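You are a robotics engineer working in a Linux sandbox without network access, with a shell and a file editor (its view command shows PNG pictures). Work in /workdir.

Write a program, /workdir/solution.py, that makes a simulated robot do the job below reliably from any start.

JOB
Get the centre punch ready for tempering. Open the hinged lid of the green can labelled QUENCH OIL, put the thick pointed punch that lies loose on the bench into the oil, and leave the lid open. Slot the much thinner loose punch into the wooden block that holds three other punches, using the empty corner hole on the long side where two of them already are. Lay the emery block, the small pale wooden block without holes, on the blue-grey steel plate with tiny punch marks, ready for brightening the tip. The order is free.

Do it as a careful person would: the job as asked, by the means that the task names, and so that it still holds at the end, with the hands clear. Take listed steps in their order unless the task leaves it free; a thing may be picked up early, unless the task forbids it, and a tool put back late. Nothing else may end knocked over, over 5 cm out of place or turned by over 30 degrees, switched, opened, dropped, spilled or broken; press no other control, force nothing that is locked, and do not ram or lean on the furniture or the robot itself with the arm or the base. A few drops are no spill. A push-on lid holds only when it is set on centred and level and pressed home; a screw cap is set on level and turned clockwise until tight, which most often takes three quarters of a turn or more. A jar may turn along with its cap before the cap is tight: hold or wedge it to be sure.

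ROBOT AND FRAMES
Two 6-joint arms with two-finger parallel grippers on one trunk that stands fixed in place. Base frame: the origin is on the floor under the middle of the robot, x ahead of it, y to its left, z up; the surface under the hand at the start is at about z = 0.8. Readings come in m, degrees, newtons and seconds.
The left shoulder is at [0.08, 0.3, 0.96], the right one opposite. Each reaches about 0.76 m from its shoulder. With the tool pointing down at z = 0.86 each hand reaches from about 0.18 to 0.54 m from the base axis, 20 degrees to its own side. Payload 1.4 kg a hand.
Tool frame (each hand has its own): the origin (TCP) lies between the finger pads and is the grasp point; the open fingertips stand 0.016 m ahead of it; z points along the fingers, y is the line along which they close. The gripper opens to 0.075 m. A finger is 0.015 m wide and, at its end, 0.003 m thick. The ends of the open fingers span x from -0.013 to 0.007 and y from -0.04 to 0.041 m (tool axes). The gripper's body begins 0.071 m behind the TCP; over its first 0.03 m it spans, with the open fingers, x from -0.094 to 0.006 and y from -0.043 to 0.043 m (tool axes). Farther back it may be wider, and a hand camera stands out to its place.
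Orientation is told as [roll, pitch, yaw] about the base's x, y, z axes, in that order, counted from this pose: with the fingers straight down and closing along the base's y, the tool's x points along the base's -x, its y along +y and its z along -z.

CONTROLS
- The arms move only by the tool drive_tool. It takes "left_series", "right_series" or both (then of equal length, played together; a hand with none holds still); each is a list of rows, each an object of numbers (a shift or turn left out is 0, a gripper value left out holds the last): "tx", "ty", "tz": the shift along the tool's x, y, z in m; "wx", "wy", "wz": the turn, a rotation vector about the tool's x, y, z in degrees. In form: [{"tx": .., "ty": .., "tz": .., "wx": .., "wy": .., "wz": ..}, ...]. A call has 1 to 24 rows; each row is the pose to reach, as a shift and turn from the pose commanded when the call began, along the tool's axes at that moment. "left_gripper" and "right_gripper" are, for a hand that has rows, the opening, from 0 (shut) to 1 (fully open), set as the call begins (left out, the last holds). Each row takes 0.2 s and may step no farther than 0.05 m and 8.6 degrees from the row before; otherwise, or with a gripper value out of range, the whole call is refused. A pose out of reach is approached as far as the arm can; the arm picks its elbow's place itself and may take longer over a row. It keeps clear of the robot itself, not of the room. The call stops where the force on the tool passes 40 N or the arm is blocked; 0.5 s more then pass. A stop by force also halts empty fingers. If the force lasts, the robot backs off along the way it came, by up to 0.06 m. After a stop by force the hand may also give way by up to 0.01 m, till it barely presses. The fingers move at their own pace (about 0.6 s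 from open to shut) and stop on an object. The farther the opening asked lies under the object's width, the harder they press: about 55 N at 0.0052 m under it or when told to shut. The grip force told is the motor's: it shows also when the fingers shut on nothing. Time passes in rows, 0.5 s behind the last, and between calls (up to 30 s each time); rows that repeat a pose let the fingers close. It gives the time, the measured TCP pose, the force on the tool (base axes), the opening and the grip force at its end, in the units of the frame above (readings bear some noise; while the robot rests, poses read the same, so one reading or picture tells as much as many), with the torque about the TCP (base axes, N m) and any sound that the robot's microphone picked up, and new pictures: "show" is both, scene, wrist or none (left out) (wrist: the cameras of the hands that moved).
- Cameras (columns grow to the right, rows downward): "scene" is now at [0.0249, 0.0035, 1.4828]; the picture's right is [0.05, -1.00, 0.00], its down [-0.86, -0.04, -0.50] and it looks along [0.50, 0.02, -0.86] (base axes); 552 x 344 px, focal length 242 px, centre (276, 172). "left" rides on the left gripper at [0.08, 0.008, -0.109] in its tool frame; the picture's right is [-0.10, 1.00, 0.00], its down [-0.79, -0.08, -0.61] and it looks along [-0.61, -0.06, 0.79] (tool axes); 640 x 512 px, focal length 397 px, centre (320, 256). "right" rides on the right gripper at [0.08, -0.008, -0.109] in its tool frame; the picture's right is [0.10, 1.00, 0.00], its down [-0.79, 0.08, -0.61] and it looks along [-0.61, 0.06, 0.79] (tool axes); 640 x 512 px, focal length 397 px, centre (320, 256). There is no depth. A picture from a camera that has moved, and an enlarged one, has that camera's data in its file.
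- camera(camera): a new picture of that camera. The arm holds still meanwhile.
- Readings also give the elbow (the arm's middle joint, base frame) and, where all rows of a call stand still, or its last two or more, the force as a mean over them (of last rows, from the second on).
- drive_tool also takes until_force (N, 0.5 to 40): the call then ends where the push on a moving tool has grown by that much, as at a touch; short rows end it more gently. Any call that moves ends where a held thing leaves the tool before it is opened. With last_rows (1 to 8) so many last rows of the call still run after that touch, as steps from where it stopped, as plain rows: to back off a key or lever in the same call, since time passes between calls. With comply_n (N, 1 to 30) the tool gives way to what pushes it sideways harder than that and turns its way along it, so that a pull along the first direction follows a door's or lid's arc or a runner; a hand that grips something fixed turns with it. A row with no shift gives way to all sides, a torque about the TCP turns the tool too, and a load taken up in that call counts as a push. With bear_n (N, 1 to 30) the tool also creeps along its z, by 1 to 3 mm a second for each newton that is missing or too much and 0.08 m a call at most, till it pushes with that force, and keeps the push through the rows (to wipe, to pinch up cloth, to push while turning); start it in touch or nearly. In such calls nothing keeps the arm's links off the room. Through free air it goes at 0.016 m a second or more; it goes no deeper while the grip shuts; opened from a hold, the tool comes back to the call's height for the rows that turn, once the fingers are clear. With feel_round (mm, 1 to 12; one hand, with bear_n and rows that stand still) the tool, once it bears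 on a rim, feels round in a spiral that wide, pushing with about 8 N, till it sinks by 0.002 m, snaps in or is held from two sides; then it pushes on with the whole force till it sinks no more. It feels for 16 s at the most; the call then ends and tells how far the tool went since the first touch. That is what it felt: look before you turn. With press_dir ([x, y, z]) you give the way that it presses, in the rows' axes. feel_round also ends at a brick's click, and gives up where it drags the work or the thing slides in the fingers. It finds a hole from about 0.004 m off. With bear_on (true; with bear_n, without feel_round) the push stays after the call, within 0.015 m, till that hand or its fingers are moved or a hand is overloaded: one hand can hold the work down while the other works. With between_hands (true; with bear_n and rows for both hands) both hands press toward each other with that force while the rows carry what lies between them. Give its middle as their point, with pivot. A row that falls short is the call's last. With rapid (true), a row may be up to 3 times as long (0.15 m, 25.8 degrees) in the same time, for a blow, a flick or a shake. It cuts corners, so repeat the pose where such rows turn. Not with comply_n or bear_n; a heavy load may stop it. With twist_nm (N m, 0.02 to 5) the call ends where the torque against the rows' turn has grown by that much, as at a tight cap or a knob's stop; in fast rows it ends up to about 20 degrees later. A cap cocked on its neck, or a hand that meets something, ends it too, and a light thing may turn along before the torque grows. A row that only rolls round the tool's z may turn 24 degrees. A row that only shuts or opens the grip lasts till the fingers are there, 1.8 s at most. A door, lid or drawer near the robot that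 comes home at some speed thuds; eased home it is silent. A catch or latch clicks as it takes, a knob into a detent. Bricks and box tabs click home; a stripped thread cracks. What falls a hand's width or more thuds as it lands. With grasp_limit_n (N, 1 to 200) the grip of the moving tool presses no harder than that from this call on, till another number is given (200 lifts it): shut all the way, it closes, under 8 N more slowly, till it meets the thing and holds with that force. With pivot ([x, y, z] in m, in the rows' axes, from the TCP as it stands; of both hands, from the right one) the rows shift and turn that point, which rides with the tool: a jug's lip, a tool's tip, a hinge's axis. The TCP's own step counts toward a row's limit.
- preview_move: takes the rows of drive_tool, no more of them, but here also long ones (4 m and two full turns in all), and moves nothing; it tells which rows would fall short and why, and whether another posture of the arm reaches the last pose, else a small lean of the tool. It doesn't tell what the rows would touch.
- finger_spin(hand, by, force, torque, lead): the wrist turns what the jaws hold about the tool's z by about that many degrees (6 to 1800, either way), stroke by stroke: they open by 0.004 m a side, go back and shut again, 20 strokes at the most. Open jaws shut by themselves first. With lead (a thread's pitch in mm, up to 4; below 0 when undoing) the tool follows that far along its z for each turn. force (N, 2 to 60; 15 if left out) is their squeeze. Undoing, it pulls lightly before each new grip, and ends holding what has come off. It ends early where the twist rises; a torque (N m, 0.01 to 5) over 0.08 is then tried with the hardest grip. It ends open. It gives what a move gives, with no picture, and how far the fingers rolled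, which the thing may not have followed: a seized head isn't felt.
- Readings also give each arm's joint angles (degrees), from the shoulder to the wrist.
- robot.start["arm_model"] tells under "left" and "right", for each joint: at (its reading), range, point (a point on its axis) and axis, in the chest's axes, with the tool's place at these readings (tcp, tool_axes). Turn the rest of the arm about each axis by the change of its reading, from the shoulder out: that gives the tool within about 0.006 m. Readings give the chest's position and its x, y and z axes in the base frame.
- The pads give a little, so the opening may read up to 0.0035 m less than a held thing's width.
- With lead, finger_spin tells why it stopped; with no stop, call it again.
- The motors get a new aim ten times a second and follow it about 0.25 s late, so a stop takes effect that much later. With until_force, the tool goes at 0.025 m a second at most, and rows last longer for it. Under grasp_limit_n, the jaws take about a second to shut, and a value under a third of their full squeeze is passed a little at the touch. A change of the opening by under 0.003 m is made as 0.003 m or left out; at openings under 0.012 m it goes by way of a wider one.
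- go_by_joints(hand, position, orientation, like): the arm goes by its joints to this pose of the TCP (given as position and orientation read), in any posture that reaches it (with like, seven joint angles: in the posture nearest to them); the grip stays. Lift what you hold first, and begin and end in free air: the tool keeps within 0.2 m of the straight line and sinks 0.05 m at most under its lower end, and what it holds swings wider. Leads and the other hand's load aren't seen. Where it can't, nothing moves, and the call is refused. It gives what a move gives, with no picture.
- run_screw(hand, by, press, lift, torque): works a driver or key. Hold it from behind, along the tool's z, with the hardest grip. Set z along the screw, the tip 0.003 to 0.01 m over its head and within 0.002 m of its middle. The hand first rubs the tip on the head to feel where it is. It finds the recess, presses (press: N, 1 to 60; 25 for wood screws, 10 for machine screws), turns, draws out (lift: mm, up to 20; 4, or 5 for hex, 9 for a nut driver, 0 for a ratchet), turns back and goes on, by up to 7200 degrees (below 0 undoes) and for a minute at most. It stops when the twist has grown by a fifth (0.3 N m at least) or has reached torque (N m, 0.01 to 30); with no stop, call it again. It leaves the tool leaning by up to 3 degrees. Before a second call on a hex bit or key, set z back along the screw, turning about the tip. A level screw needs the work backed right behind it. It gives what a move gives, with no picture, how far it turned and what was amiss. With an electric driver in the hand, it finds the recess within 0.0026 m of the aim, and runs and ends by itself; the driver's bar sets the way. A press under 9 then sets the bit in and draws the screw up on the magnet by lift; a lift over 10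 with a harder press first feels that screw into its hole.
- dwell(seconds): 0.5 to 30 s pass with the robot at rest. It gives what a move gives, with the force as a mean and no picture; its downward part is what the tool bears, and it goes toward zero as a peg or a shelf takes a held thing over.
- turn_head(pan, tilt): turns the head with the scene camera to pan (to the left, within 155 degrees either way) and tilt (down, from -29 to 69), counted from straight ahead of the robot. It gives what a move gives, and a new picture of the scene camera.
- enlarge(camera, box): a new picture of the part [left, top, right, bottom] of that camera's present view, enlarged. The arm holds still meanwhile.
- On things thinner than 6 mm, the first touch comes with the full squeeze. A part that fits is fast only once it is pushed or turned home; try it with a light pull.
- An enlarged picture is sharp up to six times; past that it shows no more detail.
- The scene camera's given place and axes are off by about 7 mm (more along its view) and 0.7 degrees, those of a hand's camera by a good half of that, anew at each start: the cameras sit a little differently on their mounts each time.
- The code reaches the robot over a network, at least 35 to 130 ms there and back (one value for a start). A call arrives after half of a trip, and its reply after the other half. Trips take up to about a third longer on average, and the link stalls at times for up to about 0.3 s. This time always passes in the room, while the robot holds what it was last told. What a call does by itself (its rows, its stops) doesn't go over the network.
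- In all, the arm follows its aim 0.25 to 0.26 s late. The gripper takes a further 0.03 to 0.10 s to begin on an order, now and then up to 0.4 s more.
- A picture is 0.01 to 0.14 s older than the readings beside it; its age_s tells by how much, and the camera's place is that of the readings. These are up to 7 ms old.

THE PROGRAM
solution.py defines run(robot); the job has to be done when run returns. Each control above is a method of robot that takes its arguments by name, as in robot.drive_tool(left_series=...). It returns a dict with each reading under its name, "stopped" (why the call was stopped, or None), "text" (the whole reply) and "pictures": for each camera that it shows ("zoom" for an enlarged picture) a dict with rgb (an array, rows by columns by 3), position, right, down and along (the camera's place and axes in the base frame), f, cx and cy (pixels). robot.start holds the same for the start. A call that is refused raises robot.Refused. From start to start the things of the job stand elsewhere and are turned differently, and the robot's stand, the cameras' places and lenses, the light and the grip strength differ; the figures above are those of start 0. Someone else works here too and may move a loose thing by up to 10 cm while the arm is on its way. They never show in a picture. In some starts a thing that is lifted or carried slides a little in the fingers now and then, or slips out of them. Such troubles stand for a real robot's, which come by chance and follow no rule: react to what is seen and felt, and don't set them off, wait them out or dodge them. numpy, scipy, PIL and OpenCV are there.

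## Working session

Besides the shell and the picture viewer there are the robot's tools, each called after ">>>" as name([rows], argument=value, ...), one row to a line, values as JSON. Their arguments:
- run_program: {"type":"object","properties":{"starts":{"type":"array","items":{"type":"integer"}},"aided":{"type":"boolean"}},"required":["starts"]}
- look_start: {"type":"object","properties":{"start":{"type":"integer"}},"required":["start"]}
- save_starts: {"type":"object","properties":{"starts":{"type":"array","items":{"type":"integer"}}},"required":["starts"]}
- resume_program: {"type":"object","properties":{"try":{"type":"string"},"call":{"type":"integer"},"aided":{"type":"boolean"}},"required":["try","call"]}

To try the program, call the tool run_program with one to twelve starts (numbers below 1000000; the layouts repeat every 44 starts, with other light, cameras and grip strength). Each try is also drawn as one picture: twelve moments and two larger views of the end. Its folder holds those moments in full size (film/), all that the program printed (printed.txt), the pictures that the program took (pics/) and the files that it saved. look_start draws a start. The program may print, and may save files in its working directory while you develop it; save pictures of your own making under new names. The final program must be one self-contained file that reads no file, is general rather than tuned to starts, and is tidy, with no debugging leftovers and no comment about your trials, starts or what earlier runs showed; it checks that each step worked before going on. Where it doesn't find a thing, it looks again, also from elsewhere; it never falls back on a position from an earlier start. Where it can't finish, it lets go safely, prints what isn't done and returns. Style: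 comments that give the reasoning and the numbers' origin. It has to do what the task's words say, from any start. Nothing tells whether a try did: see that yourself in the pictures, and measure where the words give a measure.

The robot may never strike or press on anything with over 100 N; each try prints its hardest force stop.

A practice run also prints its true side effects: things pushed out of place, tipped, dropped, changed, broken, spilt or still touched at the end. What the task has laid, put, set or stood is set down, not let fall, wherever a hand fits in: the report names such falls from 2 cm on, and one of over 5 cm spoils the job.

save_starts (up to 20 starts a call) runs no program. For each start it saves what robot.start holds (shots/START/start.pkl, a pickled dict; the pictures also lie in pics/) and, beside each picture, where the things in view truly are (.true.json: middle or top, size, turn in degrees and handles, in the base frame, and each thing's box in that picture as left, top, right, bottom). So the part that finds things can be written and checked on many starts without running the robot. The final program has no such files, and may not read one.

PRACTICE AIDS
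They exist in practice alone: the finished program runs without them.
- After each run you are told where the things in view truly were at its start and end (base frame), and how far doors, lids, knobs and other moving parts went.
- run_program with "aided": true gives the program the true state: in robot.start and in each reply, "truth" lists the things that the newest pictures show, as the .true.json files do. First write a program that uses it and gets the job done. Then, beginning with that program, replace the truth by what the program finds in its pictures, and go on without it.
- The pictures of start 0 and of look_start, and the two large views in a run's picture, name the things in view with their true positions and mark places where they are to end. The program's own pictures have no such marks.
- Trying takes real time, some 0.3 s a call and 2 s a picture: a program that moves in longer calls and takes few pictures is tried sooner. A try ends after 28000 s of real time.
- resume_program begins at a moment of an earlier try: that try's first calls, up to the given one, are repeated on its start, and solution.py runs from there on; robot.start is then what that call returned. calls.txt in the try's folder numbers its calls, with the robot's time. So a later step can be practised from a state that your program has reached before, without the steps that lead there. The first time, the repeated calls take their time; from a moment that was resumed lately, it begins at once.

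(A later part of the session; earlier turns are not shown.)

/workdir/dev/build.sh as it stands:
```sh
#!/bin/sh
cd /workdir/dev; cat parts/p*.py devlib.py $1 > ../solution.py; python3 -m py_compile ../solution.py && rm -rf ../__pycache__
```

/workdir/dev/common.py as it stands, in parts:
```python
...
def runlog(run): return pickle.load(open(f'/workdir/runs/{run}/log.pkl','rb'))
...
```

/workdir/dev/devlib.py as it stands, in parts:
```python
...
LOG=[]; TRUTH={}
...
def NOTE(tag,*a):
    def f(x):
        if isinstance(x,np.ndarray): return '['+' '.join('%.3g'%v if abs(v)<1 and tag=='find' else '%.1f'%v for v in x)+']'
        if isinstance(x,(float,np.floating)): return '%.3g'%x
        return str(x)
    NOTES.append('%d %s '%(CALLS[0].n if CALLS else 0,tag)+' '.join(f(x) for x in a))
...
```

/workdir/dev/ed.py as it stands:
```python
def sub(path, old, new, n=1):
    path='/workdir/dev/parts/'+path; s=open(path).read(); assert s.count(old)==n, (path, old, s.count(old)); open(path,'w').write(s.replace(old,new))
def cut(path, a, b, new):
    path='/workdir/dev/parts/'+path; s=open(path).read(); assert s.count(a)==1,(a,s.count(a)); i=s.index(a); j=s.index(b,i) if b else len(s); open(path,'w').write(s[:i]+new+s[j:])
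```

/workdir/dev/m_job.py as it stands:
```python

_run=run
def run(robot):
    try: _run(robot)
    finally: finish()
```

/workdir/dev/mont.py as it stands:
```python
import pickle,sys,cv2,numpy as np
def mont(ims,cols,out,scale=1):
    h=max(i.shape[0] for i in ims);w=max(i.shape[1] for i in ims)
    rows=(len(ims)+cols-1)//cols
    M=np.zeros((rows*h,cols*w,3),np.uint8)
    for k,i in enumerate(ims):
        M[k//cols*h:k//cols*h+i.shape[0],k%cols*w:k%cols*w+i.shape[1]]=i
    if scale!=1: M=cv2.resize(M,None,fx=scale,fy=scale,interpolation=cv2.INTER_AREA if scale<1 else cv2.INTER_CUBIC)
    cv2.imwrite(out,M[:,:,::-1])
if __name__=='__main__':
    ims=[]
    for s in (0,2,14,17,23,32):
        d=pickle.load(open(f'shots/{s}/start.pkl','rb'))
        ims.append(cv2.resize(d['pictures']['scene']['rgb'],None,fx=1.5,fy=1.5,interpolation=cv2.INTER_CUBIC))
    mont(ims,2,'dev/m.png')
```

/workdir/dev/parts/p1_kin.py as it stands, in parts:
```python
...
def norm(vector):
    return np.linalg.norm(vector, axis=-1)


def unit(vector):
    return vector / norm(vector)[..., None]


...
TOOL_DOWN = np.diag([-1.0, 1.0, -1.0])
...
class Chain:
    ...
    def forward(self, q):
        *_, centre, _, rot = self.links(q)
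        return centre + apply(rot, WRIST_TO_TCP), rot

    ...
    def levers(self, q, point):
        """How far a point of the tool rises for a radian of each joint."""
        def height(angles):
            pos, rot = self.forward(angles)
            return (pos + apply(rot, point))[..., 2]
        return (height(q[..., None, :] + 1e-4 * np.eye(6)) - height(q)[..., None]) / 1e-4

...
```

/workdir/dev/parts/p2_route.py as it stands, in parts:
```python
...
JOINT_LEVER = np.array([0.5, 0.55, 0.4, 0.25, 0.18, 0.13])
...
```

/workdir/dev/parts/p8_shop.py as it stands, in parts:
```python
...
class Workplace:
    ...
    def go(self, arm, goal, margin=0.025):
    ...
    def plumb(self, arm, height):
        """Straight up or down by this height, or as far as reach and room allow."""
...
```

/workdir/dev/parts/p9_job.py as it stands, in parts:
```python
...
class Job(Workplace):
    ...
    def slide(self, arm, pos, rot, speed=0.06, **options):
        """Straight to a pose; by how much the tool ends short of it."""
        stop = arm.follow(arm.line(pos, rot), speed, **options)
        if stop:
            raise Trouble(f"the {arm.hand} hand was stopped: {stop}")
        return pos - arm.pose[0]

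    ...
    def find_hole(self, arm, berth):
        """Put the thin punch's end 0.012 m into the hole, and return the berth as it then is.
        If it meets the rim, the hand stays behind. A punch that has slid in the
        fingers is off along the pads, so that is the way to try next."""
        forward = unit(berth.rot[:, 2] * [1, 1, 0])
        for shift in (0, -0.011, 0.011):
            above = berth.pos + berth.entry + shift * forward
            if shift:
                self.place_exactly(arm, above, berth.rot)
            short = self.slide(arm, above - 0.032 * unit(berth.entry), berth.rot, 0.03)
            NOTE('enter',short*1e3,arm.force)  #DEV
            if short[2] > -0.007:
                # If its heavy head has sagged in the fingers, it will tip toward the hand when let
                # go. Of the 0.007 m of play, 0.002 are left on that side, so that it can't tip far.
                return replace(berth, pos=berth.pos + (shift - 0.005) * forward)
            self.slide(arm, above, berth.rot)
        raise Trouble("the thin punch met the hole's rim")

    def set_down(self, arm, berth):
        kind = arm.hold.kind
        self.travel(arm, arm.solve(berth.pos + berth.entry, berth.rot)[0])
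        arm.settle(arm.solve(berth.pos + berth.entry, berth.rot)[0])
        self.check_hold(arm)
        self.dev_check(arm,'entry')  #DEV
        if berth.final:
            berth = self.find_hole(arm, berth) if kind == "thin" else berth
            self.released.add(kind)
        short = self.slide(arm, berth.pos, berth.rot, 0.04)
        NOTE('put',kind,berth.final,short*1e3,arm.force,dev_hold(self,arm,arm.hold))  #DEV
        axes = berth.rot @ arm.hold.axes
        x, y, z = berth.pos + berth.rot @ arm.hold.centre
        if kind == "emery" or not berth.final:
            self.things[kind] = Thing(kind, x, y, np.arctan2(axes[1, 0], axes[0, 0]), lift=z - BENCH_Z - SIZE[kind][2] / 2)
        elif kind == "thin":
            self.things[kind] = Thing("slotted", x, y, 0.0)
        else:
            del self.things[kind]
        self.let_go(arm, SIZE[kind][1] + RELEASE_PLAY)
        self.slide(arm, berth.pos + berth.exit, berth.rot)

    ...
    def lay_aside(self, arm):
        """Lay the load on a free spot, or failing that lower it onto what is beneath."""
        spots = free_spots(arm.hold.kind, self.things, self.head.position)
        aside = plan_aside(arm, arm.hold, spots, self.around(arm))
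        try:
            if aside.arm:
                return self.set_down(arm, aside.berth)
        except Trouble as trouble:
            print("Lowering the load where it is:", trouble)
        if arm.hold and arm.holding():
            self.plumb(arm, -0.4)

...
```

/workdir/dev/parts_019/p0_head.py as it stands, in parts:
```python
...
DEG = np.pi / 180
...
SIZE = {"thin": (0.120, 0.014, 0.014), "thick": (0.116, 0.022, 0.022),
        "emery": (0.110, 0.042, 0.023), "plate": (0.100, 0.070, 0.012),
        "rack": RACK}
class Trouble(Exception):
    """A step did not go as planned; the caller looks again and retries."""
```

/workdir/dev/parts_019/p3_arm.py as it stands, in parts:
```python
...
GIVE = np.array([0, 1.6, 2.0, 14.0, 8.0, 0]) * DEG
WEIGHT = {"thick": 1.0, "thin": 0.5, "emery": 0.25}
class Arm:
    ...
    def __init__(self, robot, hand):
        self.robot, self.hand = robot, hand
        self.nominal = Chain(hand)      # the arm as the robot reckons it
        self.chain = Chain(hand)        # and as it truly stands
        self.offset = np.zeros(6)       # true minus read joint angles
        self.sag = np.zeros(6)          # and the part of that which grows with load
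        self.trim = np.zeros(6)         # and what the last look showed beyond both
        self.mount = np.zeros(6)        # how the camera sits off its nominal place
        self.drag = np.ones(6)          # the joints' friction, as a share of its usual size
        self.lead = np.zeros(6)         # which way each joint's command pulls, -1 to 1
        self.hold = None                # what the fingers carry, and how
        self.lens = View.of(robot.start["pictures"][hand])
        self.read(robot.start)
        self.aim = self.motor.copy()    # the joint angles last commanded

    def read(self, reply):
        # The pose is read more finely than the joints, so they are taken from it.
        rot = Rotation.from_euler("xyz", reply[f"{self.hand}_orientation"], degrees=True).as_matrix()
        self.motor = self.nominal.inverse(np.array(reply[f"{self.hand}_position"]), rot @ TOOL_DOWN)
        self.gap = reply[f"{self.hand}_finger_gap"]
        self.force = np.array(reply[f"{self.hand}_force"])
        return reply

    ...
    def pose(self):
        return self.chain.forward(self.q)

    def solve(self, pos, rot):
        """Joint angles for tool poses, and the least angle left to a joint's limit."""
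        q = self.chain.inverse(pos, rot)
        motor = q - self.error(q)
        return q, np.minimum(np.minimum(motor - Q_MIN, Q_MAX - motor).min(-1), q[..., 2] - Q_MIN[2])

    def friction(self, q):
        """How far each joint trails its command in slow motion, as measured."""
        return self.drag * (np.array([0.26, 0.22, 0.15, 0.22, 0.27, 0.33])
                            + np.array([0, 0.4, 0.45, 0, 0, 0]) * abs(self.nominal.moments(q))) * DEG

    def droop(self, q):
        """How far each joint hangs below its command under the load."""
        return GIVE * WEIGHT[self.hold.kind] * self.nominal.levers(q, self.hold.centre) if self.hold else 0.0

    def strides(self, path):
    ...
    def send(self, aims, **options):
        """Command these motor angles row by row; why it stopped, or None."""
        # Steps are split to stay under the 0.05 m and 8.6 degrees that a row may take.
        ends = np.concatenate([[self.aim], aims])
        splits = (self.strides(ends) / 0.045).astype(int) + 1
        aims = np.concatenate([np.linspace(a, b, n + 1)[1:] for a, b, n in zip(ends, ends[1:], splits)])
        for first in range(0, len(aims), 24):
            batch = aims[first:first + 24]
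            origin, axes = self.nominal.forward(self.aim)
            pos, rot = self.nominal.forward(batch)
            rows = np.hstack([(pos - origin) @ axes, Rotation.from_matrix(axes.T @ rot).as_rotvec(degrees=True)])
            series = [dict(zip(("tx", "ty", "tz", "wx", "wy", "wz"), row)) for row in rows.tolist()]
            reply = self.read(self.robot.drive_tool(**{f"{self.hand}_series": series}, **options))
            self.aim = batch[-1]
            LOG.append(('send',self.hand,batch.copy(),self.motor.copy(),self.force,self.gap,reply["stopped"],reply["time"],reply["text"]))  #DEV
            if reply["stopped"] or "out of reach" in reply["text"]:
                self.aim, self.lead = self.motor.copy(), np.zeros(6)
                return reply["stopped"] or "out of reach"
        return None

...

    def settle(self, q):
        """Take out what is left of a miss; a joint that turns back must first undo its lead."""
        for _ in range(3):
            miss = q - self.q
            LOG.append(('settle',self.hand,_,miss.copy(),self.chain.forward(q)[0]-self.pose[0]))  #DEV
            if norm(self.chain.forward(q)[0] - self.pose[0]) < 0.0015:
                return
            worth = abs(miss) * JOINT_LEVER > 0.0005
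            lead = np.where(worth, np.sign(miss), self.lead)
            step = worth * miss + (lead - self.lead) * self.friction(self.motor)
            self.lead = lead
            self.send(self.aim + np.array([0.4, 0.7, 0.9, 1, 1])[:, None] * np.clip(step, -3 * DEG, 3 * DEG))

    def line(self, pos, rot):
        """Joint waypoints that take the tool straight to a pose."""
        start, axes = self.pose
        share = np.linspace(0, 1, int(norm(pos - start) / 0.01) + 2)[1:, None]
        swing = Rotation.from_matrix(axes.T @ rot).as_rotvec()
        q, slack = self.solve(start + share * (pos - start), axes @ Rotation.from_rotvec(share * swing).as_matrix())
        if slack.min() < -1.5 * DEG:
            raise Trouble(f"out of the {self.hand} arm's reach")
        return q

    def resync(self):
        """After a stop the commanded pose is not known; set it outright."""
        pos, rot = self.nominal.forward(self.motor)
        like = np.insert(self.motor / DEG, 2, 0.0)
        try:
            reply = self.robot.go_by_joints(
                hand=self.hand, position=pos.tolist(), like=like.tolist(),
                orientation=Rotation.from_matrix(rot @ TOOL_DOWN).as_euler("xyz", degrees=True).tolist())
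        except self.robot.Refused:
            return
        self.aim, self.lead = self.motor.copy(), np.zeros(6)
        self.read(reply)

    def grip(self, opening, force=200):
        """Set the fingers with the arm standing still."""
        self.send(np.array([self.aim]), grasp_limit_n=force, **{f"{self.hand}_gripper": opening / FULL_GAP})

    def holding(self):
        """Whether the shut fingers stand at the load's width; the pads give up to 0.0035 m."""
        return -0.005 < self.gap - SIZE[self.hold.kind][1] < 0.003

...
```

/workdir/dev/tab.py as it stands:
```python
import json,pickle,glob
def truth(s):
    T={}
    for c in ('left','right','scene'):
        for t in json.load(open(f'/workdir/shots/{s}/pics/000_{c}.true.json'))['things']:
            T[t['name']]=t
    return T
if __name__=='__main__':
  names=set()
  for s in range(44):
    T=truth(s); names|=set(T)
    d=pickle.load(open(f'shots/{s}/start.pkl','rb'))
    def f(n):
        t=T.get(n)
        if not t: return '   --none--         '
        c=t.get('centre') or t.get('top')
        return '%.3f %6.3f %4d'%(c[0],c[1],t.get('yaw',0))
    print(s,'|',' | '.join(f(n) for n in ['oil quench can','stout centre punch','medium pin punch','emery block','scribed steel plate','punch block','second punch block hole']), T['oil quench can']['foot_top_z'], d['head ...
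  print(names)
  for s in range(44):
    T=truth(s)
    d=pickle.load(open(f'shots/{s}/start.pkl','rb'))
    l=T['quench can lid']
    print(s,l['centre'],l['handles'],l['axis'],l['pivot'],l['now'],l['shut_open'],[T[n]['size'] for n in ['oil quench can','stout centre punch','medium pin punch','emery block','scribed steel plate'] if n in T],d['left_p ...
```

```bash
cd /workdir/dev && cp -r parts parts_021 && cat > e60.py <<'E'
from ed import *
sub('p3_arm.py','''                self.aim, self.lead = self.motor.copy(), np.zeros(6)
                return reply["stopped"] or "out of reach"''','''                self.aim = self.motor.copy()
                self.resync()
                return reply["stopped"] or "out of reach"''')
sub('p3_arm.py','''        return GIVE * WEIGHT[self.hold.kind] * self.nominal.levers(q, self.hold.centre) if self.hold else 0.0
''','''        return GIVE * WEIGHT[self.hold.kind] * self.nominal.levers(q, self.hold.centre) if self.holding() else 0.0
''')
cut('p3_arm.py','    def settle(self, q):','    def line(self','''    def settle(self, q):
        """Take out what is left of a miss. A joint that turns back must first undo its lead.
        Breaking free, it runs on, so both are asked for only in part, as measured."""
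        for _ in range(3):
            miss = q - self.q
            LOG.append(('settle',self.hand,_,miss.copy(),self.chain.forward(q)[0]-self.pose[0]))  #DEV
            if norm(self.chain.forward(q)[0] - self.pose[0]) < 0.0015:
                return
            worth = abs(miss) * JOINT_LEVER > 0.0005
            lead = np.where(worth, np.sign(miss), self.lead)
            step = 0.7 * worth * miss + [0.6, 1, 0.9, 0.9, 0.7, 0.6] * (lead - self.lead) * self.friction(self.motor)
            self.lead = lead
            if self.send(self.aim + np.outer([0.4, 0.7, 0.9, 1, 1], np.clip(step, -3 * DEG, 3 * DEG))):
                return

''')
cut('p3_arm.py','    def resync(self):','    def grip(self','''    def resync(self):
        """Rows count from the commanded pose, which a stop changes by an untold
        amount. Set it outright, such that the arm stays where it is."""
        aim = self.motor + self.droop(self.motor)
        pos, rot = self.nominal.forward(aim)
        try:
            self.read(self.robot.go_by_joints(
                hand=self.hand, position=pos.tolist(), like=np.insert(aim / DEG, 2, 0.0).tolist(),
                orientation=Rotation.from_matrix(rot @ TOOL_DOWN).as_euler("xyz", degrees=True).tolist()))
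        except self.robot.Refused:
            return
        self.aim, self.lead = aim, np.zeros(6)

''')
sub('p3_arm.py','''        return -0.005 < self.gap - SIZE[self.hold.kind][1] < 0.003''','''        return bool(self.hold) and -0.005 < self.gap - SIZE[self.hold.kind][1] < 0.003''')
sub('p9_job.py','''        if arm.hold and arm.holding():
            self.plumb(arm, -0.4)''','''        if arm.holding():
            self.plumb(arm, -0.4)''')
sub('p9_job.py','''            if arm.hold and arm.holding():
                self.lay_aside(arm)''','''            if arm.holding():
                self.lay_aside(arm)''')
sub('p9_job.py','''        arm.settle(arm.solve(berth.pos + berth.entry, berth.rot)[0])
''','''        if kind=='thick' and berth.final: p0=arm.pose[0]; arm.resync(); NOTE('resync',(arm.pose[0]-p0)*1e3,arm.force)  #DEV
''')
cut('p9_job.py','        forward = unit(berth.rot[:, 2] * [1, 1, 0])','        raise Trouble("the thin punch met','''        forward = unit(berth.rot[:, 2] * [1, 1, 0])
        # If its heavy head has sagged in the fingers, an upright punch will tip toward the hand when
        # let go. Of the 0.007 m of play, 0.002 are left on that side, so that it can't tip far.
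        nearer = 0.005 if abs(unit(berth.entry) @ forward) < 0.05 else 0.0
        for shift in (0, -0.011, 0.011):
            above = berth.pos + berth.entry + shift * forward
            if shift:
                self.slide(arm, above, berth.rot)
            arm.settle(arm.solve(above, berth.rot)[0])
            short = self.slide(arm, above - 0.032 * unit(berth.entry), berth.rot, 0.03)
            NOTE('enter',short*1e3,arm.force)  #DEV
            if short[2] > -0.007:
                return replace(berth, pos=berth.pos + (shift - nearer) * forward)
            self.slide(arm, above, berth.rot)
''')
E
python3 e60.py && ./build.sh m_job.py && grep -n "Refused" parts/*.py; cat n.sh; cat t43.py
```

```text
parts/p3_arm.py:148:        except self.robot.Refused:
parts/p9_job.py:357:            except (Trouble, self.robot.Refused) as trouble:
parts/p9_job.py:371:    except (Trouble, robot.Refused) as trouble:
#!/bin/sh
# short notes of runs
for r in "$@"; do echo "== $r"; grep "${G:- hold \| put \| enter \|TROUBLE\| lever\| swung\| wall }" /workdir/runs/$r/notes.txt | sed 's/ yaw\/tilt//; s/true err/T/; s/model elev //; s/\([0-9]\)\.\([] ]\)/\1\2/g; s/\([0-9]\)\.0 /\1 /g; s/\[ */[/g; s/  */ /g' | awk '{ if ($2=="hold") { s=$0; sub(/.* T /,"",s); printf "%s %s | ", substr($3,1,1),s } else print $0 }' | cut -c1-260; done
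from common import *
import sys
for run in sys.argv[1:]:
    o=[]
    for e in runlog(run):
        T=e[2] if e[0] in('overview','chart') else None
        if T: o.append('/'.join('%.0f'%T[n+' flat-nosed punch']['yaw'] if n+' flat-nosed punch' in T else '-' for n in ('medium','long','short'))); last=T
    print(run,' '.join(o),{k:v for k,v in last['medium pin punch'].items() if k in('tilt','centre')})
```

```bash
cd /workdir/dev && python3 - <<'E'
from ed import *
sub('p3_arm.py','''                self.aim = self.motor.copy()
                self.resync()''','''                self.aim, self.lead = self.motor.copy(), np.zeros(6)
                self.resync()''')
E
./build.sh m_job.py
```

```text
(no output)
```

>>> run_program(starts=[35,37,38,0,40,41,42,43], aided=true)

```text
start 35: the program ran to its end; ended at 350 s after 213 calls; force stops 0; side effects: none; picture: runs/022_start35/film.png
truly, at the start (base frame, m): quench can lid middle [0.612, 0.186, 0.986], turned to -0.0 degrees (shut 0.0, open 105.0); stout centre punch middle [0.401, 0.003, 0.811], turned 133.0 degrees; oil quench can middle [0.614, 0.186, 0.89], turned -91.0 degrees; medium pin punch middle [0.369, 0.252, 0.807], turned -146.0 degrees; second punch block hole top [0.488, 0.289, 0.812], turned -90.0 degrees; emery block middle [0.423, -0.218, 0.811], turned -72.0 degrees; scribed steel plate middle [0.657, 0.055, 0.806], turned 19.0 degrees; medium flat-nosed punch middle [0.53, 0.289, 0.877], turned -7.0 degrees; punch block middle [0.53, 0.31, 0.83], turned -90.0 degrees; short flat-nosed punch middle [0.572, 0.289, 0.872], turned -18.0 degrees; long flat-nosed punch middle [0.572, 0.331, 0.887], turned -17.0 degrees; punch drawer middle [0.52, 0.489, 0.692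], slid to 0.0 (shut 0.0, open 0.33); abrasives drawer middle [0.52, -0.08, 0.692], slid to 0.0 (shut 0.0, open 0.33); wire brush middle [0.767, 0.409, 0.814], turned -86.0 degrees; forge gas knob middle [0.787, -0.288, 0.835], turned to 0.0 degrees (shut 0.0, open 160.0); rusty steel plate middle [0.76, -0.535, 0.805], turned -2.0 degrees
truly, at the end (base frame, m): quench can lid middle [0.691, 0.184, 1.042], turned to 105.0 degrees (shut 0.0, open 105.0); oil quench can middle [0.614, 0.186, 0.89], turned -91.0 degrees; medium pin punch middle [0.483, 0.284, 0.872], turned 28.0 degrees; second punch block hole top [0.488, 0.289, 0.812], turned -90.0 degrees; emery block middle [0.655, 0.053, 0.823], turned -1.0 degrees; scribed steel plate middle [0.657, 0.055, 0.806], turned 19.0 degrees
truly, parts that move: quench can lid turns from 0 (shut) to 105 (open) degrees: -0 at the start, -0 to 105 on the way, 105 at the end; punch drawer slides from 0 (shut) to 330 (open) mm: 0 at the start, 0 to 0 on the way, 0 at the end; abrasives drawer slides from 0 (shut) to 330 (open) mm: 0 at the start, 0 to 0 on the way, 0 at the end; forge gas knob turns from 0 (shut) to 160 (open) degrees: 0 at the start, 0 to 0 on the way, 0 at the end; bench grinder wheels turns from 0 (shut) to 180 (open) degrees: 0 at the start, 0 to 0 on the way, 0 at the end; bench grinder switch turns from -7 (shut) to 7 (open) degrees: -7 at the start, -7 to -7 on the way, -7 at the end; forge door turns from 0 (shut) to 110 (open) degrees: 0 at the start, 0 to 0 on the way, 0 at the end; spark button slides from 0 (shut) to 6 (open) mm: -0 at the start, -0 to -0 on the way, -0 at the end
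The job is done.

start 37: the program ran to its end; ended at 351 s after 210 calls; force stops 0; side effects: none; picture: runs/022_start37/film.png
truly, at the start (base frame, m): quench can lid middle [0.574, 0.068, 0.986], turned to -0.0 degrees (shut 0.0, open 105.0); stout centre punch middle [0.537, -0.069, 0.811], turned -66.0 degrees; oil quench can middle [0.576, 0.068, 0.89], turned -95.0 degrees; medium pin punch middle [0.411, 0.05, 0.807], turned -40.0 degrees; second punch block hole top [0.488, 0.239, 0.812], turned -90.0 degrees; emery block middle [0.392, -0.233, 0.811], turned -20.0 degrees; scribed steel plate middle [0.654, -0.199, 0.806], turned 101.0 degrees; medium flat-nosed punch middle [0.53, 0.239, 0.877], turned -7.0 degrees; punch block middle [0.53, 0.26, 0.83], turned -90.0 degrees; long flat-nosed punch middle [0.572, 0.281, 0.887], turned -17.0 degrees; short flat-nosed punch middle [0.572, 0.239, 0.872], turned -18.0 degrees; punch drawer middle [0.52, 0.439, 0.692], slid to 0.0 (shut 0.0, open 0.33); abrasives drawer middle [0.52, -0.13, 0.692], slid to 0.0 (shut 0.0, open 0.33); wire brush middle [0.767, 0.359, 0.814], turned -86.0 degrees; forge gas knob middle [0.787, -0.338, 0.835], turned to 0.0 degrees (shut 0.0, open 160.0)
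truly, at the end (base frame, m): quench can lid middle [0.653, 0.061, 1.042], turned to 105.0 degrees (shut 0.0, open 105.0); stout centre punch middle [0.574, 0.066, 0.866], turned -77.0 degrees; oil quench can middle [0.576, 0.068, 0.89], turned -95.0 degrees; medium pin punch middle [0.496, 0.242, 0.872], turned 10.0 degrees; second punch block hole top [0.488, 0.239, 0.812], turned -90.0 degrees; emery block middle [0.653, -0.199, 0.823], turned -39.0 degrees; scribed steel plate middle [0.654, -0.199, 0.806], turned 101.0 degrees
truly, parts that move: quench can lid turns from 0 (shut) to 105 (open) degrees: -0 at the start, -0 to 105 on the way, 105 at the end; punch drawer slides from 0 (shut) to 330 (open) mm: 0 at the start, 0 to 0 on the way, 0 at the end; abrasives drawer slides from 0 (shut) to 330 (open) mm: 0 at the start, 0 to 0 on the way, 0 at the end; forge gas knob turns from 0 (shut) to 160 (open) degrees: 0 at the start, 0 to 0 on the way, 0 at the end; vice jaw slides from 0 (shut) to 80 (open) mm: 0 at the start, 0 to 0 on the way, 0 at the end; bench grinder wheels turns from 0 (shut) to 180 (open) degrees: 0 at the start, 0 to 0 on the way, 0 at the end; bench grinder switch turns from -7 (shut) to 7 (open) degrees: -7 at the start, -7 to -7 on the way, -7 at the end; forge door turns from 0 (shut) to 110 (open) degrees: 0 at the start, 0 to 0 on the way, 0 at the end
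The job is done.

start 38: the program ran to its end; ended at 402 s after 242 calls; force stops 0; side effects: none; picture: runs/022_start38/film.png
truly, at the start (base frame, m): quench can lid middle [0.528, 0.039, 0.986], turned to -0.0 degrees (shut 0.0, open 105.0); stout centre punch middle [0.368, -0.029, 0.811], turned -135.0 degrees; oil quench can middle [0.528, 0.037, 0.89], turned -177.0 degrees; medium pin punch middle [0.432, 0.17, 0.807], turned 26.0 degrees; second punch block hole top [0.488, 0.239, 0.812], turned -90.0 degrees; emery block middle [0.569, -0.284, 0.811], turned -53.0 degrees; scribed steel plate middle [0.725, -0.122, 0.806], turned -43.0 degrees; medium flat-nosed punch middle [0.53, 0.239, 0.877], turned -7.0 degrees; punch block middle [0.53, 0.26, 0.83], turned -90.0 degrees; long flat-nosed punch middle [0.572, 0.281, 0.887], turned -17.0 degrees; short flat-nosed punch middle [0.572, 0.239, 0.872], turned -18.0 degrees; punch drawer middle [0.52, 0.439, 0.692], slid to 0.0 (shut 0.0, open 0.33); abrasives drawer middle [0.52, -0.13, 0.692], slid to 0.0 (shut 0.0, open 0.33); wire brush middle [0.767, 0.359, 0.814], turned -86.0 degrees; forge gas knob middle [0.787, -0.338, 0.835], turned to 0.0 degrees (shut 0.0, open 160.0); beeswax tin middle [0.7, 0.6, 0.811], turned -90.0 degrees
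truly, at the end (base frame, m): quench can lid middle [0.532, -0.04, 1.042], turned to 105.0 degrees (shut 0.0, open 105.0); stout centre punch middle [0.529, 0.03, 0.866], turned -156.0 degrees; oil quench can middle [0.528, 0.037, 0.89], turned -177.0 degrees; medium pin punch middle [0.48, 0.237, 0.872], turned -169.0 degrees; second punch block hole top [0.488, 0.239, 0.812], turned -90.0 degrees; emery block middle [0.723, -0.121, 0.823], turned 7.0 degrees; scribed steel plate middle [0.725, -0.122, 0.806], turned -43.0 degrees; vice screw bar middle [0.265, 0.825, 0.846], turned to 0.0 degrees (shut 0.0, open 200.0); vice jaw middle [0.34, 0.825, 0.87], slid to 0.0 (shut 0.0, open 0.08)
truly, parts that move: quench can lid turns from 0 (shut) to 105 (open) degrees: -0 at the start, -0 to 105 on the way, 105 at the end; punch drawer slides from 0 (shut) to 330 (open) mm: 0 at the start, 0 to 0 on the way, 0 at the end; abrasives drawer slides from 0 (shut) to 330 (open) mm: 0 at the start, 0 to 0 on the way, 0 at the end; forge gas knob turns from 0 (shut) to 160 (open) degrees: 0 at the start, 0 to 0 on the way, 0 at the end; vice screw bar turns from 0 (shut) to 200 (open) degrees: 0 at the start, 0 to 0 on the way, 0 at the end; vice jaw slides from 0 (shut) to 80 (open) mm: 0 at the start, 0 to 0 on the way, 0 at the end; bench grinder switch turns from -7 (shut) to 7 (open) degrees: -7 at the start, -7 to -7 on the way, -7 at the end; forge door turns from 0 (shut) to 110 (open) degrees: 0 at the start, 0 to 0 on the way, 0 at the end
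The job is done.

start 0: the program ran to its end; ended at 347 s after 190 calls; force stops 0; side effects: none; picture: runs/022_start0/film.png
truly, at the start (base frame, m): quench can lid middle [0.556, 0.017, 0.986], turned to -0.0 degrees (shut 0.0, open 105.0); stout centre punch middle [0.377, 0.068, 0.811], turned 115.0 degrees; oil quench can middle [0.554, 0.017, 0.89], turned 86.0 degrees; medium pin punch middle [0.359, 0.298, 0.807], turned 58.0 degrees; second punch block hole top [0.488, 0.289, 0.812], turned -90.0 degrees; emery block middle [0.46, -0.255, 0.811], turned 135.0 degrees; scribed steel plate middle [0.699, -0.146, 0.806], turned 81.0 degrees; medium flat-nosed punch middle [0.53, 0.289, 0.877], turned -7.0 degrees; punch block middle [0.53, 0.31, 0.83], turned -90.0 degrees; short flat-nosed punch middle [0.572, 0.289, 0.872], turned -18.0 degrees; long flat-nosed punch middle [0.572, 0.331, 0.887], turned -17.0 degrees; punch drawer middle [0.52, 0.489, 0.692], slid to 0.0 (shut 0.0, open 0.33); abrasives drawer middle [0.52, -0.08, 0.692], slid to 0.0 (shut 0.0, open 0.33); wire brush middle [0.767, 0.409, 0.814], turned -86.0 degrees; forge gas knob middle [0.787, -0.288, 0.835], turned to 0.0 degrees (shut 0.0, open 160.0); rusty steel plate middle [0.76, -0.535, 0.805], turned -2.0 degrees
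truly, at the end (base frame, m): quench can lid middle [0.477, 0.022, 1.042], turned to 105.0 degrees (shut 0.0, open 105.0); oil quench can middle [0.554, 0.017, 0.89], turned 86.0 degrees; medium pin punch middle [0.483, 0.287, 0.872], turned 61.0 degrees; second punch block hole top [0.488, 0.289, 0.812], turned -90.0 degrees; emery block middle [0.699, -0.144, 0.823], turned -140.0 degrees; scribed steel plate middle [0.699, -0.146, 0.806], turned 81.0 degrees; vice screw bar middle [0.265, 0.875, 0.846], turned to 0.0 degrees (shut 0.0, open 200.0); vice jaw middle [0.34, 0.875, 0.87], slid to 0.0 (shut 0.0, open 0.08)
truly, parts that move: quench can lid turns from 0 (shut) to 105 (open) degrees: -0 at the start, -0 to 105 on the way, 105 at the end; punch drawer slides from 0 (shut) to 330 (open) mm: 0 at the start, 0 to 0 on the way, 0 at the end; abrasives drawer slides from 0 (shut) to 330 (open) mm: 0 at the start, 0 to 0 on the way, 0 at the end; forge gas knob turns from 0 (shut) to 160 (open) degrees: 0 at the start, 0 to 0 on the way, 0 at the end; vice jaw slides from 0 (shut) to 80 (open) mm: 0 at the start, 0 to 0 on the way, 0 at the end; vice screw bar turns from 0 (shut) to 200 (open) degrees: 0 at the start, 0 to 0 on the way, 0 at the end; bench grinder switch turns from -7 (shut) to 7 (open) degrees: -7 at the start, -7 to -7 on the way, -7 at the end; forge door turns from 0 (shut) to 110 (open) degrees: 0 at the start, 0 to 0 on the way, 0 at the end
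The job is done.

start 40: the program ran to its end; ended at 425 s after 252 calls; force stops 0; side effects: none; picture: runs/022_start40/film.png
truly, at the start (base frame, m): quench can lid middle [0.661, 0.046, 0.986], turned to -0.0 degrees (shut 0.0, open 105.0); stout centre punch middle [0.434, -0.087, 0.811], turned 174.0 degrees; oil quench can middle [0.661, 0.044, 0.89], turned 170.0 degrees; medium pin punch middle [0.47, 0.06, 0.807], turned -13.0 degrees; second punch block hole top [0.488, 0.239, 0.812], turned -90.0 degrees; emery block middle [0.394, -0.244, 0.811], turned -107.0 degrees; scribed steel plate middle [0.636, -0.098, 0.806], turned 10.0 degrees; medium flat-nosed punch middle [0.53, 0.239, 0.877], turned -7.0 degrees; punch block middle [0.53, 0.26, 0.83], turned -90.0 degrees; long flat-nosed punch middle [0.572, 0.281, 0.887], turned -17.0 degrees; short flat-nosed punch middle [0.572, 0.239, 0.872], turned -18.0 degrees; punch drawer middle [0.52, 0.439, 0.692], slid to 0.0 (shut 0.0, open 0.33); abrasives drawer middle [0.52, -0.13, 0.692], slid to 0.0 (shut 0.0, open 0.33); wire brush middle [0.767, 0.359, 0.814], turned -86.0 degrees; forge gas knob middle [0.787, -0.338, 0.835], turned to 0.0 degrees (shut 0.0, open 160.0); beeswax tin middle [0.7, 0.6, 0.811], turned -90.0 degrees
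truly, at the end (base frame, m): quench can lid middle [0.648, -0.032, 1.042], turned to 105.0 degrees (shut 0.0, open 105.0); oil quench can middle [0.661, 0.044, 0.89], turned 170.0 degrees; medium pin punch middle [0.484, 0.239, 0.872], turned 70.0 degrees; second punch block hole top [0.488, 0.239, 0.812], turned -90.0 degrees; emery block middle [0.634, -0.098, 0.823], turned -170.0 degrees; scribed steel plate middle [0.636, -0.098, 0.806], turned 10.0 degrees; vice screw bar middle [0.265, 0.825, 0.846], turned to 0.0 degrees (shut 0.0, open 200.0); vice jaw middle [0.34, 0.825, 0.87], slid to 0.0 (shut 0.0, open 0.08)
truly, parts that move: quench can lid turns from 0 (shut) to 105 (open) degrees: -0 at the start, -0 to 105 on the way, 105 at the end; punch drawer slides from 0 (shut) to 330 (open) mm: 0 at the start, 0 to 0 on the way, 0 at the end; abrasives drawer slides from 0 (shut) to 330 (open) mm: 0 at the start, 0 to 0 on the way, 0 at the end; forge gas knob turns from 0 (shut) to 160 (open) degrees: 0 at the start, 0 to 0 on the way, 0 at the end; vice screw bar turns from 0 (shut) to 200 (open) degrees: 0 at the start, 0 to 0 on the way, 0 at the end; vice jaw slides from 0 (shut) to 80 (open) mm: 0 at the start, 0 to 0 on the way, 0 at the end; forge door turns from 0 (shut) to 110 (open) degrees: 0 at the start, 0 to 0 on the way, 0 at the end; spark button slides from 0 (shut) to 6 (open) mm: -0 at the start, -0 to -0 on the way, -0 at the end
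Looking again: the emery block is not where it was
The job is done.

start 41: the program ran to its end; ended at 358 s after 210 calls; force stops 0; side effects: none; picture: runs/022_start41/film.png
truly, at the start (base frame, m): quench can lid middle [0.665, 0.016, 0.986], turned to -0.0 degrees (shut 0.0, open 105.0); stout centre punch middle [0.547, -0.152, 0.811], turned 121.0 degrees; oil quench can middle [0.663, 0.016, 0.89], turned 91.0 degrees; medium pin punch middle [0.383, 0.165, 0.807], turned 127.0 degrees; second punch block hole top [0.488, 0.239, 0.812], turned -90.0 degrees; emery block middle [0.426, -0.165, 0.811], turned 51.0 degrees; scribed steel plate middle [0.682, -0.212, 0.806], turned -85.0 degrees; medium flat-nosed punch middle [0.53, 0.239, 0.877], turned -7.0 degrees; punch block middle [0.53, 0.26, 0.83], turned -90.0 degrees; long flat-nosed punch middle [0.572, 0.281, 0.887], turned -17.0 degrees; short flat-nosed punch middle [0.572, 0.239, 0.872], turned -18.0 degrees; punch drawer middle [0.52, 0.439, 0.692], slid to 0.0 (shut 0.0, open 0.33); abrasives drawer middle [0.52, -0.13, 0.692], slid to 0.0 (shut 0.0, open 0.33); wire brush middle [0.767, 0.359, 0.814], turned -86.0 degrees; forge gas knob middle [0.787, -0.338, 0.835], turned to 0.0 degrees (shut 0.0, open 160.0); beeswax tin middle [0.7, 0.6, 0.811], turned -90.0 degrees
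truly, at the end (base frame, m): quench can lid middle [0.586, 0.015, 1.042], turned to 105.0 degrees (shut 0.0, open 105.0); stout centre punch middle [0.658, -0.001, 0.86], turned -105.0 degrees; oil quench can middle [0.663, 0.016, 0.89], turned 91.0 degrees; medium pin punch middle [0.485, 0.237, 0.872], turned 107.0 degrees; second punch block hole top [0.488, 0.239, 0.812], turned -90.0 degrees; emery block middle [0.681, -0.211, 0.823], turned 45.0 degrees; scribed steel plate middle [0.682, -0.212, 0.806], turned -85.0 degrees; vice screw bar middle [0.265, 0.825, 0.846], turned to 0.0 degrees (shut 0.0, open 200.0); vice jaw middle [0.34, 0.825, 0.87], slid to 0.0 (shut 0.0, open 0.08)
truly, parts that move: quench can lid turns from 0 (shut) to 105 (open) degrees: -0 at the start, -0 to 105 on the way, 105 at the end; punch drawer slides from 0 (shut) to 330 (open) mm: 0 at the start, 0 to 0 on the way, 0 at the end; abrasives drawer slides from 0 (shut) to 330 (open) mm: 0 at the start, 0 to 0 on the way, 0 at the end; forge gas knob turns from 0 (shut) to 160 (open) degrees: 0 at the start, 0 to 0 on the way, 0 at the end; vice screw bar turns from 0 (shut) to 200 (open) degrees: 0 at the start, 0 to 0 on the way, 0 at the end; vice jaw slides from 0 (shut) to 80 (open) mm: 0 at the start, 0 to 0 on the way, 0 at the end; forge door turns from 0 (shut) to 110 (open) degrees: 0 at the start, 0 to 0 on the way, 0 at the end; spark button slides from 0 (shut) to 6 (open) mm: -0 at the start, -0 to -0 on the way, -0 at the end
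The job is done.

start 42: the program ran to its end; ended at 503 s after 331 calls; force stops 0; side effects: none; picture: runs/022_start42/film.png
truly, at the start (base frame, m): quench can lid middle [0.435, 0.265, 0.986], turned to -0.0 degrees (shut 0.0, open 105.0); stout centre punch middle [0.346, 0.168, 0.811], turned -178.0 degrees; oil quench can middle [0.435, 0.263, 0.89], turned -179.0 degrees; medium pin punch middle [0.357, 0.542, 0.807], turned -118.0 degrees; second punch block hole top [0.438, 0.489, 0.812], turned -90.0 degrees; emery block middle [0.541, 0.002, 0.811], turned -38.0 degrees; scribed steel plate middle [0.672, 0.226, 0.806], turned -87.0 degrees; punch block middle [0.48, 0.51, 0.83], turned -90.0 degrees; long flat-nosed punch middle [0.522, 0.531, 0.887], turned -17.0 degrees; rusty steel plate middle [0.71, -0.335, 0.805], turned -2.0 degrees; punch drawer middle [0.47, 0.689, 0.692], slid to 0.0 (shut 0.0, open 0.33); abrasives drawer middle [0.47, 0.12, 0.692], slid to 0.0 (shut 0.0, open 0.33); spark button middle [0.735, -0.15, 0.833], slid to -0.0 (shut 0.0, open 0.006); wire brush middle [0.717, 0.609, 0.814], turned -86.0 degrees; forge gas knob middle [0.737, -0.088, 0.835], turned to 0.0 degrees (shut 0.0, open 160.0)
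truly, at the end (base frame, m): quench can lid middle [0.436, 0.186, 1.042], turned to 105.0 degrees (shut 0.0, open 105.0); stout centre punch middle [0.346, 0.168, 0.811], turned -178.0 degrees; oil quench can middle [0.435, 0.263, 0.89], turned -179.0 degrees; medium pin punch middle [0.435, 0.489, 0.872], turned 10.0 degrees; second punch block hole top [0.438, 0.489, 0.812], turned -90.0 degrees; emery block middle [0.671, 0.225, 0.823], turned -48.0 degrees; scribed steel plate middle [0.672, 0.226, 0.806], turned -87.0 degrees; medium flat-nosed punch middle [0.48, 0.489, 0.877], turned -34.0 degrees; long flat-nosed punch middle [0.522, 0.531, 0.887], turned -36.0 degrees; punch block middle [0.48, 0.51, 0.83], turned -90.0 degrees; short flat-nosed punch middle [0.522, 0.489, 0.872], turned -23.0 degrees
truly, parts that move: quench can lid turns from 0 (shut) to 105 (open) degrees: -0 at the start, -0 to 105 on the way, 105 at the end; punch drawer slides from 0 (shut) to 330 (open) mm: 0 at the start, 0 to 0 on the way, 0 at the end; abrasives drawer slides from 0 (shut) to 330 (open) mm: 0 at the start, 0 to 0 on the way, 0 at the end; spark button slides from 0 (shut) to 6 (open) mm: -0 at the start, -0 to -0 on the way, -0 at the end; forge gas knob turns from 0 (shut) to 160 (open) degrees: 0 at the start, 0 to 0 on the way, 0 at the end; forge door turns from 0 (shut) to 110 (open) degrees: 0 at the start, 0 to 0 on the way, 0 at the end
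Looking again: the left hand was stopped: out of reach
Looking again: the left hand was stopped: out of reach
Looking again: the left hand was stopped: out of reach
Looking again: the left hand was stopped: out of reach
Looking again: the left hand was stopped: out of reach
Looking again: the left hand was stopped: out of reach
Looking again: the left hand was stopped: out of reach
Looking again: the left hand was stopped: out of reach
Looking again: the left hand was stopped: out of reach
Not done: the centre punch put into the oil

start 43: the program ran to its end; ended at 345 s after 207 calls; force stops 0; side effects: none; picture: runs/022_start43/film.png
truly, at the start (base frame, m): quench can lid middle [0.589, 0.06, 0.986], turned to -0.0 degrees (shut 0.0, open 105.0); stout centre punch middle [0.332, -0.143, 0.811], turned -180.0 degrees; oil quench can middle [0.588, 0.062, 0.89], turned 21.0 degrees; medium pin punch middle [0.336, 0.093, 0.807], turned -8.0 degrees; second punch block hole top [0.438, 0.189, 0.812], turned -90.0 degrees; emery block middle [0.391, -0.238, 0.811], turned 61.0 degrees; scribed steel plate middle [0.671, -0.141, 0.806], turned -109.0 degrees; punch block middle [0.48, 0.21, 0.83], turned -90.0 degrees; medium flat-nosed punch middle [0.48, 0.189, 0.877], turned -7.0 degrees; long flat-nosed punch middle [0.522, 0.231, 0.887], turned -17.0 degrees; short flat-nosed punch middle [0.522, 0.189, 0.872], turned -18.0 degrees; punch drawer middle [0.47, 0.389, 0.692], slid to 0.0 (shut 0.0, open 0.33); abrasives drawer middle [0.47, -0.18, 0.692], slid to 0.0 (shut 0.0, open 0.33); wire brush middle [0.717, 0.309, 0.814], turned -86.0 degrees; forge gas knob middle [0.737, -0.388, 0.835], turned to 0.0 degrees (shut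 0.0, open 160.0); beeswax tin middle [0.65, 0.55, 0.811], turned -90.0 degrees
truly, at the end (base frame, m): quench can lid middle [0.56, 0.134, 1.042], turned to 105.0 degrees (shut 0.0, open 105.0); oil quench can middle [0.588, 0.062, 0.89], turned 21.0 degrees; medium pin punch middle [0.432, 0.189, 0.872], turned 24.0 degrees; second punch block hole top [0.438, 0.189, 0.812], turned -90.0 degrees; emery block middle [0.67, -0.141, 0.823], turned 51.0 degrees; scribed steel plate middle [0.671, -0.141, 0.806], turned -109.0 degrees; vice jaw middle [0.29, 0.775, 0.87], slid to 0.0 (shut 0.0, open 0.08); vice screw bar middle [0.215, 0.775, 0.846], turned to 0.0 degrees (shut 0.0, open 200.0)
truly, parts that move: quench can lid turns from 0 (shut) to 105 (open) degrees: -0 at the start, -0 to 105 on the way, 105 at the end; punch drawer slides from 0 (shut) to 330 (open) mm: 0 at the start, 0 to 0 on the way, 0 at the end; abrasives drawer slides from 0 (shut) to 330 (open) mm: 0 at the start, 0 to 0 on the way, 0 at the end; forge gas knob turns from 0 (shut) to 160 (open) degrees: 0 at the start, 0 to 0 on the way, 0 at the end; forge door turns from 0 (shut) to 110 (open) degrees: 0 at the start, 0 to 0 on the way, 0 at the end; vice jaw slides from 0 (shut) to 80 (open) mm: 0 at the start, 0 to 0 on the way, 0 at the end; vice screw bar turns from 0 (shut) to 200 (open) degrees: 0 at the start, 0 to 0 on the way, 0 at the end; bench grinder wheels turns from 0 (shut) to 180 (open) degrees: 0 at the start, 0 to 0 on the way, 0 at the end
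The job is done.
```

```bash
cd /workdir/dev && grep -v ' find ' ../runs/022_start42/notes.txt | tail -52 | head -30 | cut -c1-200; python3 - <<'E'
from common import *
L=runlog('022_start42')
n=0
for k,e in enumerate(L):
    if e[0]=='send' and 'out of reach' in e[8]:
        print(k,e[1],(e[2]/DEG).round(1),(e[3]/DEG).round(1)); print(e[8]); n+=1
        if n==2: break
E
grep -h resync ../runs/022*/notes.txt; python3 t43.py 022_start{35,37,38,0,40,41,42,43} 2>/dev/null || for s in 35 37 38 0 40 41 42 43; do python3 t43.py 022_start$s; done
```

```text
206 TROUBLE the left hand was stopped: out of reach
215 lid 0.166 0.497 105 -1.06
215 hole 0.271
215 survey ['emery', 'lid', 'thin'] off [ 3. -2.] can 0,0,0 rack -0,-0,0 emery 1,1,1 plate -0,0,-0 thick 3,1,-0 thin 3,-0,-10
215 plan thick left 2.82 True
218 sight left 86 [-0.3 0.2 -0.6]
218 share 1
222 share 1
224 TROUBLE the left hand was stopped: out of reach
233 lid 0.161 0.499 105 -1.07
233 hole 0.267
233 survey ['emery', 'lid', 'thin'] off [ 3. -2.] can 0,0,0 rack -0,-0,0 emery 1,1,1 plate -0,0,-0 thick 2,1,0 thin 3,-0,-10
233 plan thick left 2.82 True
236 sight left 87 [-0.1 0.3 -0.6]
236 share 1
240 share 1
242 TROUBLE the left hand was stopped: out of reach
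251 lid 0.157 0.5 105 -1.05
251 hole 0.267
251 survey ['emery', 'lid', 'thin'] off [ 3. -2.] can 0,0,0 rack -0,-0,0 emery 1,1,1 plate -0,0,-0 thick 3,1,0 thin 3,-0,-10
251 plan thick left 2.82 True
254 sight left 85 [-0.0 0.2 -0.7]
254 share 1
261 share 1
263 TROUBLE the left hand was stopped: out of reach
272 lid 0.166 0.495 105 -1.05
272 hole 0.268
272 survey ['emery', 'lid', 'thin'] off [ 3. -2.] can 0,0,0 rack -0,-0,0 emery 1,1,1 plate -0,0,-0 thick 2,1,0 thin 3,-0,-10
272 plan thick left 2.82 True
275 sight left 86 [-0.0 0.2 -0.7]
172 left [[ 38.9  -5.  152.2  -2.2 118.5  30.8]
 [ 38.9  -3.2 153.1  -5.1 118.6  30.8]
 [ 38.9  -1.2 154.   -8.  118.7  30.8]
 [ 38.9   0.1 154.5 -10.  118.8  30.9]
 [ 38.9   0.9 154.8 -11.  118.8  30.9]
 [ 38.9   0.9 154.8 -11.1 118.8  30.9]] [ 39.   -6.2 151.2  -0.4 118.8  30.9]
time: 300.0
left_position: [0.3186, 0.1682, 0.8461]
left_orientation: [3.2, -44.3, -0.1]
left_force: [-0.7, -1.0, 1.7]
left_ft_torque: [0.01, 0.03, 0.03]
left_finger_gap: 0.0517
left_grip_force: 0.1
left_joint angles: [39.0, -6.2, 0.0, 151.3, -0.6, 118.8, 30.8]
left_elbow: [0.054, 0.3051, 1.2219]
left hand out of reach, approached as far as the arm can: row 1 (row 1: the arm would meet the robot's body; short by 0.004 m and 0.0 degrees)
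right_position: [0.2047, -0.602, 1.0683]
right_orientation: [2.4, -38.8, -68.3]
right_force: [0.0, -0.3, 0.9]
right_ft_torque: [0.01, 0.03, 0.0]
right_finger_gap: 0.0749
right_grip_force: 0.0
right_joint angles: [-64.8, -10.0, 0.0, 99.3, 51.9, 89.8, 2.7]
right_elbow: [0.0488, -0.2771, 1.22]
left joints allow a turn about the tool's z of: [160.0, -90.0]
chest position: [-0.0002, -0.0001, 0.9599]
chest axes: [[1.0, 0.0, 0.0], [0.0, 1.0, 0.0], [0.0, 0.0, 1.0]]
head pan, tilt: [5.1, 52.1]
188 left [[ 38.9  -4.4 151.7  -2.4 119.   31.4]
 [ 38.9  -2.6 152.6  -5.1 119.   31.4]
 [ 38.9  -0.7 153.5  -7.9 119.   31.3]
 [ 38.9   0.6 154.   -9.7 119.   31.3]
 [ 38.8   1.3 154.2 -10.7 119.   31.3]
 [ 38.8   1.4 154.3 -10.7 119.   31.3]] [ 38.9  -5.6 150.9  -0.8 119.3  31.5]
time: 322.6
left_position: [0.3212, 0.1678, 0.8462]
left_orientation: [2.9, -44.7, 0.9]
left_force: [-0.6, -0.7, 2.5]
left_ft_torque: [0.0, 0.01, 0.03]
left_finger_gap: 0.0517
left_grip_force: 0.1
left_joint angles: [38.9, -5.6, 0.0, 150.9, -0.8, 119.2, 31.5]
left_elbow: [0.0548, 0.304, 1.2231]
left hand out of reach, approached as far as the arm can: row 1 (row 1: the arm would meet the robot's body; short by 0.003 m and 0.0 degrees)
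right_position: [0.2047, -0.602, 1.0683]
right_orientation: [2.4, -38.8, -68.3]
right_force: [-0.4, 0.3, 0.2]
right_ft_torque: [0.0, -0.01, -0.03]
right_finger_gap: 0.0749
right_grip_force: 0.1
right_joint angles: [-64.8, -10.0, 0.0, 99.3, 51.9, 89.8, 2.7]
right_elbow: [0.0488, -0.2771, 1.22]
left joints allow a turn about the tool's z of: [160.0, -90.0]
chest position: [-0.0002, -0.0001, 0.9599]
chest axes: [[1.0, 0.0, 0.0], [0.0, 1.0, 0.0], [0.0, 0.0, 1.0]]
head pan, tilt: [5.1, 52.1]
175 resync [-0.2 1.0 0.8] [-1.1 -0.3 -3.0]
195 resync [-0.7 0.8 0.8] [1.5 2.0 -1.3]
192 resync [0.2 -0.6 0.4] [1.2 0.1 -2.6]
224 resync [-0.3 -0.5 0.8] [-1.5 0.2 -3.4]
234 resync [0.2 -0.8 1.6] [-8.9 -7.4 -4.8]
192 resync [-0.9 0.9 -0.7] [-9.1 -1.6 -4.4]
189 resync [-0.2 -0.1 0.5] [0.6 0.3 -2.7]
022_start35 -7/-17/-18 -7/-17/-18 -7/-17/-18 -43/-31/-46 -43/-31/-46 -43/-31/-46 {'centre': [0.483, 0.284, 0.872], 'tilt': 90}
022_start37 -7/-17/-18 -7/-17/-18 -7/-17/-18 -26/-23/-31 -26/-23/-31 -26/-23/-31 {'centre': [0.496, 0.242, 0.872], 'tilt': 81}
022_start38 -7/-17/-18 -7/-17/-18 -7/-17/-18 -7/-17/-18 -36/-30/-36 -36/-30/-36 -36/-30/-36 {'centre': [0.48, 0.237, 0.872], 'tilt': 98}
022_start0 -7/-17/-18 -7/-17/-18 -7/-17/-18 -55/-39/-41 -55/-39/-41 -55/-39/-41 {'centre': [0.483, 0.287, 0.872], 'tilt': 90}
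022_start40 -7/-17/-18 -7/-17/-18 -7/-17/-18 -7/-17/-18 -7/-17/-18 -63/-47/-49 -63/-47/-49 -63/-47/-49 {'centre': [0.484, 0.239, 0.872], 'tilt': 90}
022_start41 -7/-17/-18 -7/-17/-18 -7/-17/-18 -37/-25/-47 -37/-25/-47 -37/-25/-47 {'centre': [0.485, 0.237, 0.872], 'tilt': 90}
022_start42 -7/-17/-18 -7/-17/-18 -7/-17/-18 -34/-36/-23 -34/-36/-23 -34/-36/-23 -34/-36/-23 -34/-36/-23 -34/-36/-23 -34/-36/-23 -34/-36/-23 -34/-36/-23 -34/-36/-23 -34/-36/-23 {'centre': [0.435, 0.489, 0.872], 'tilt': 90}
022_start43 -7/-17/-18 -7/-17/-18 -7/-17/-18 -24/-46/-5 -24/-46/-5 -24/-46/-5 {'centre': [0.432, 0.189, 0.872], 'tilt': 90}
```

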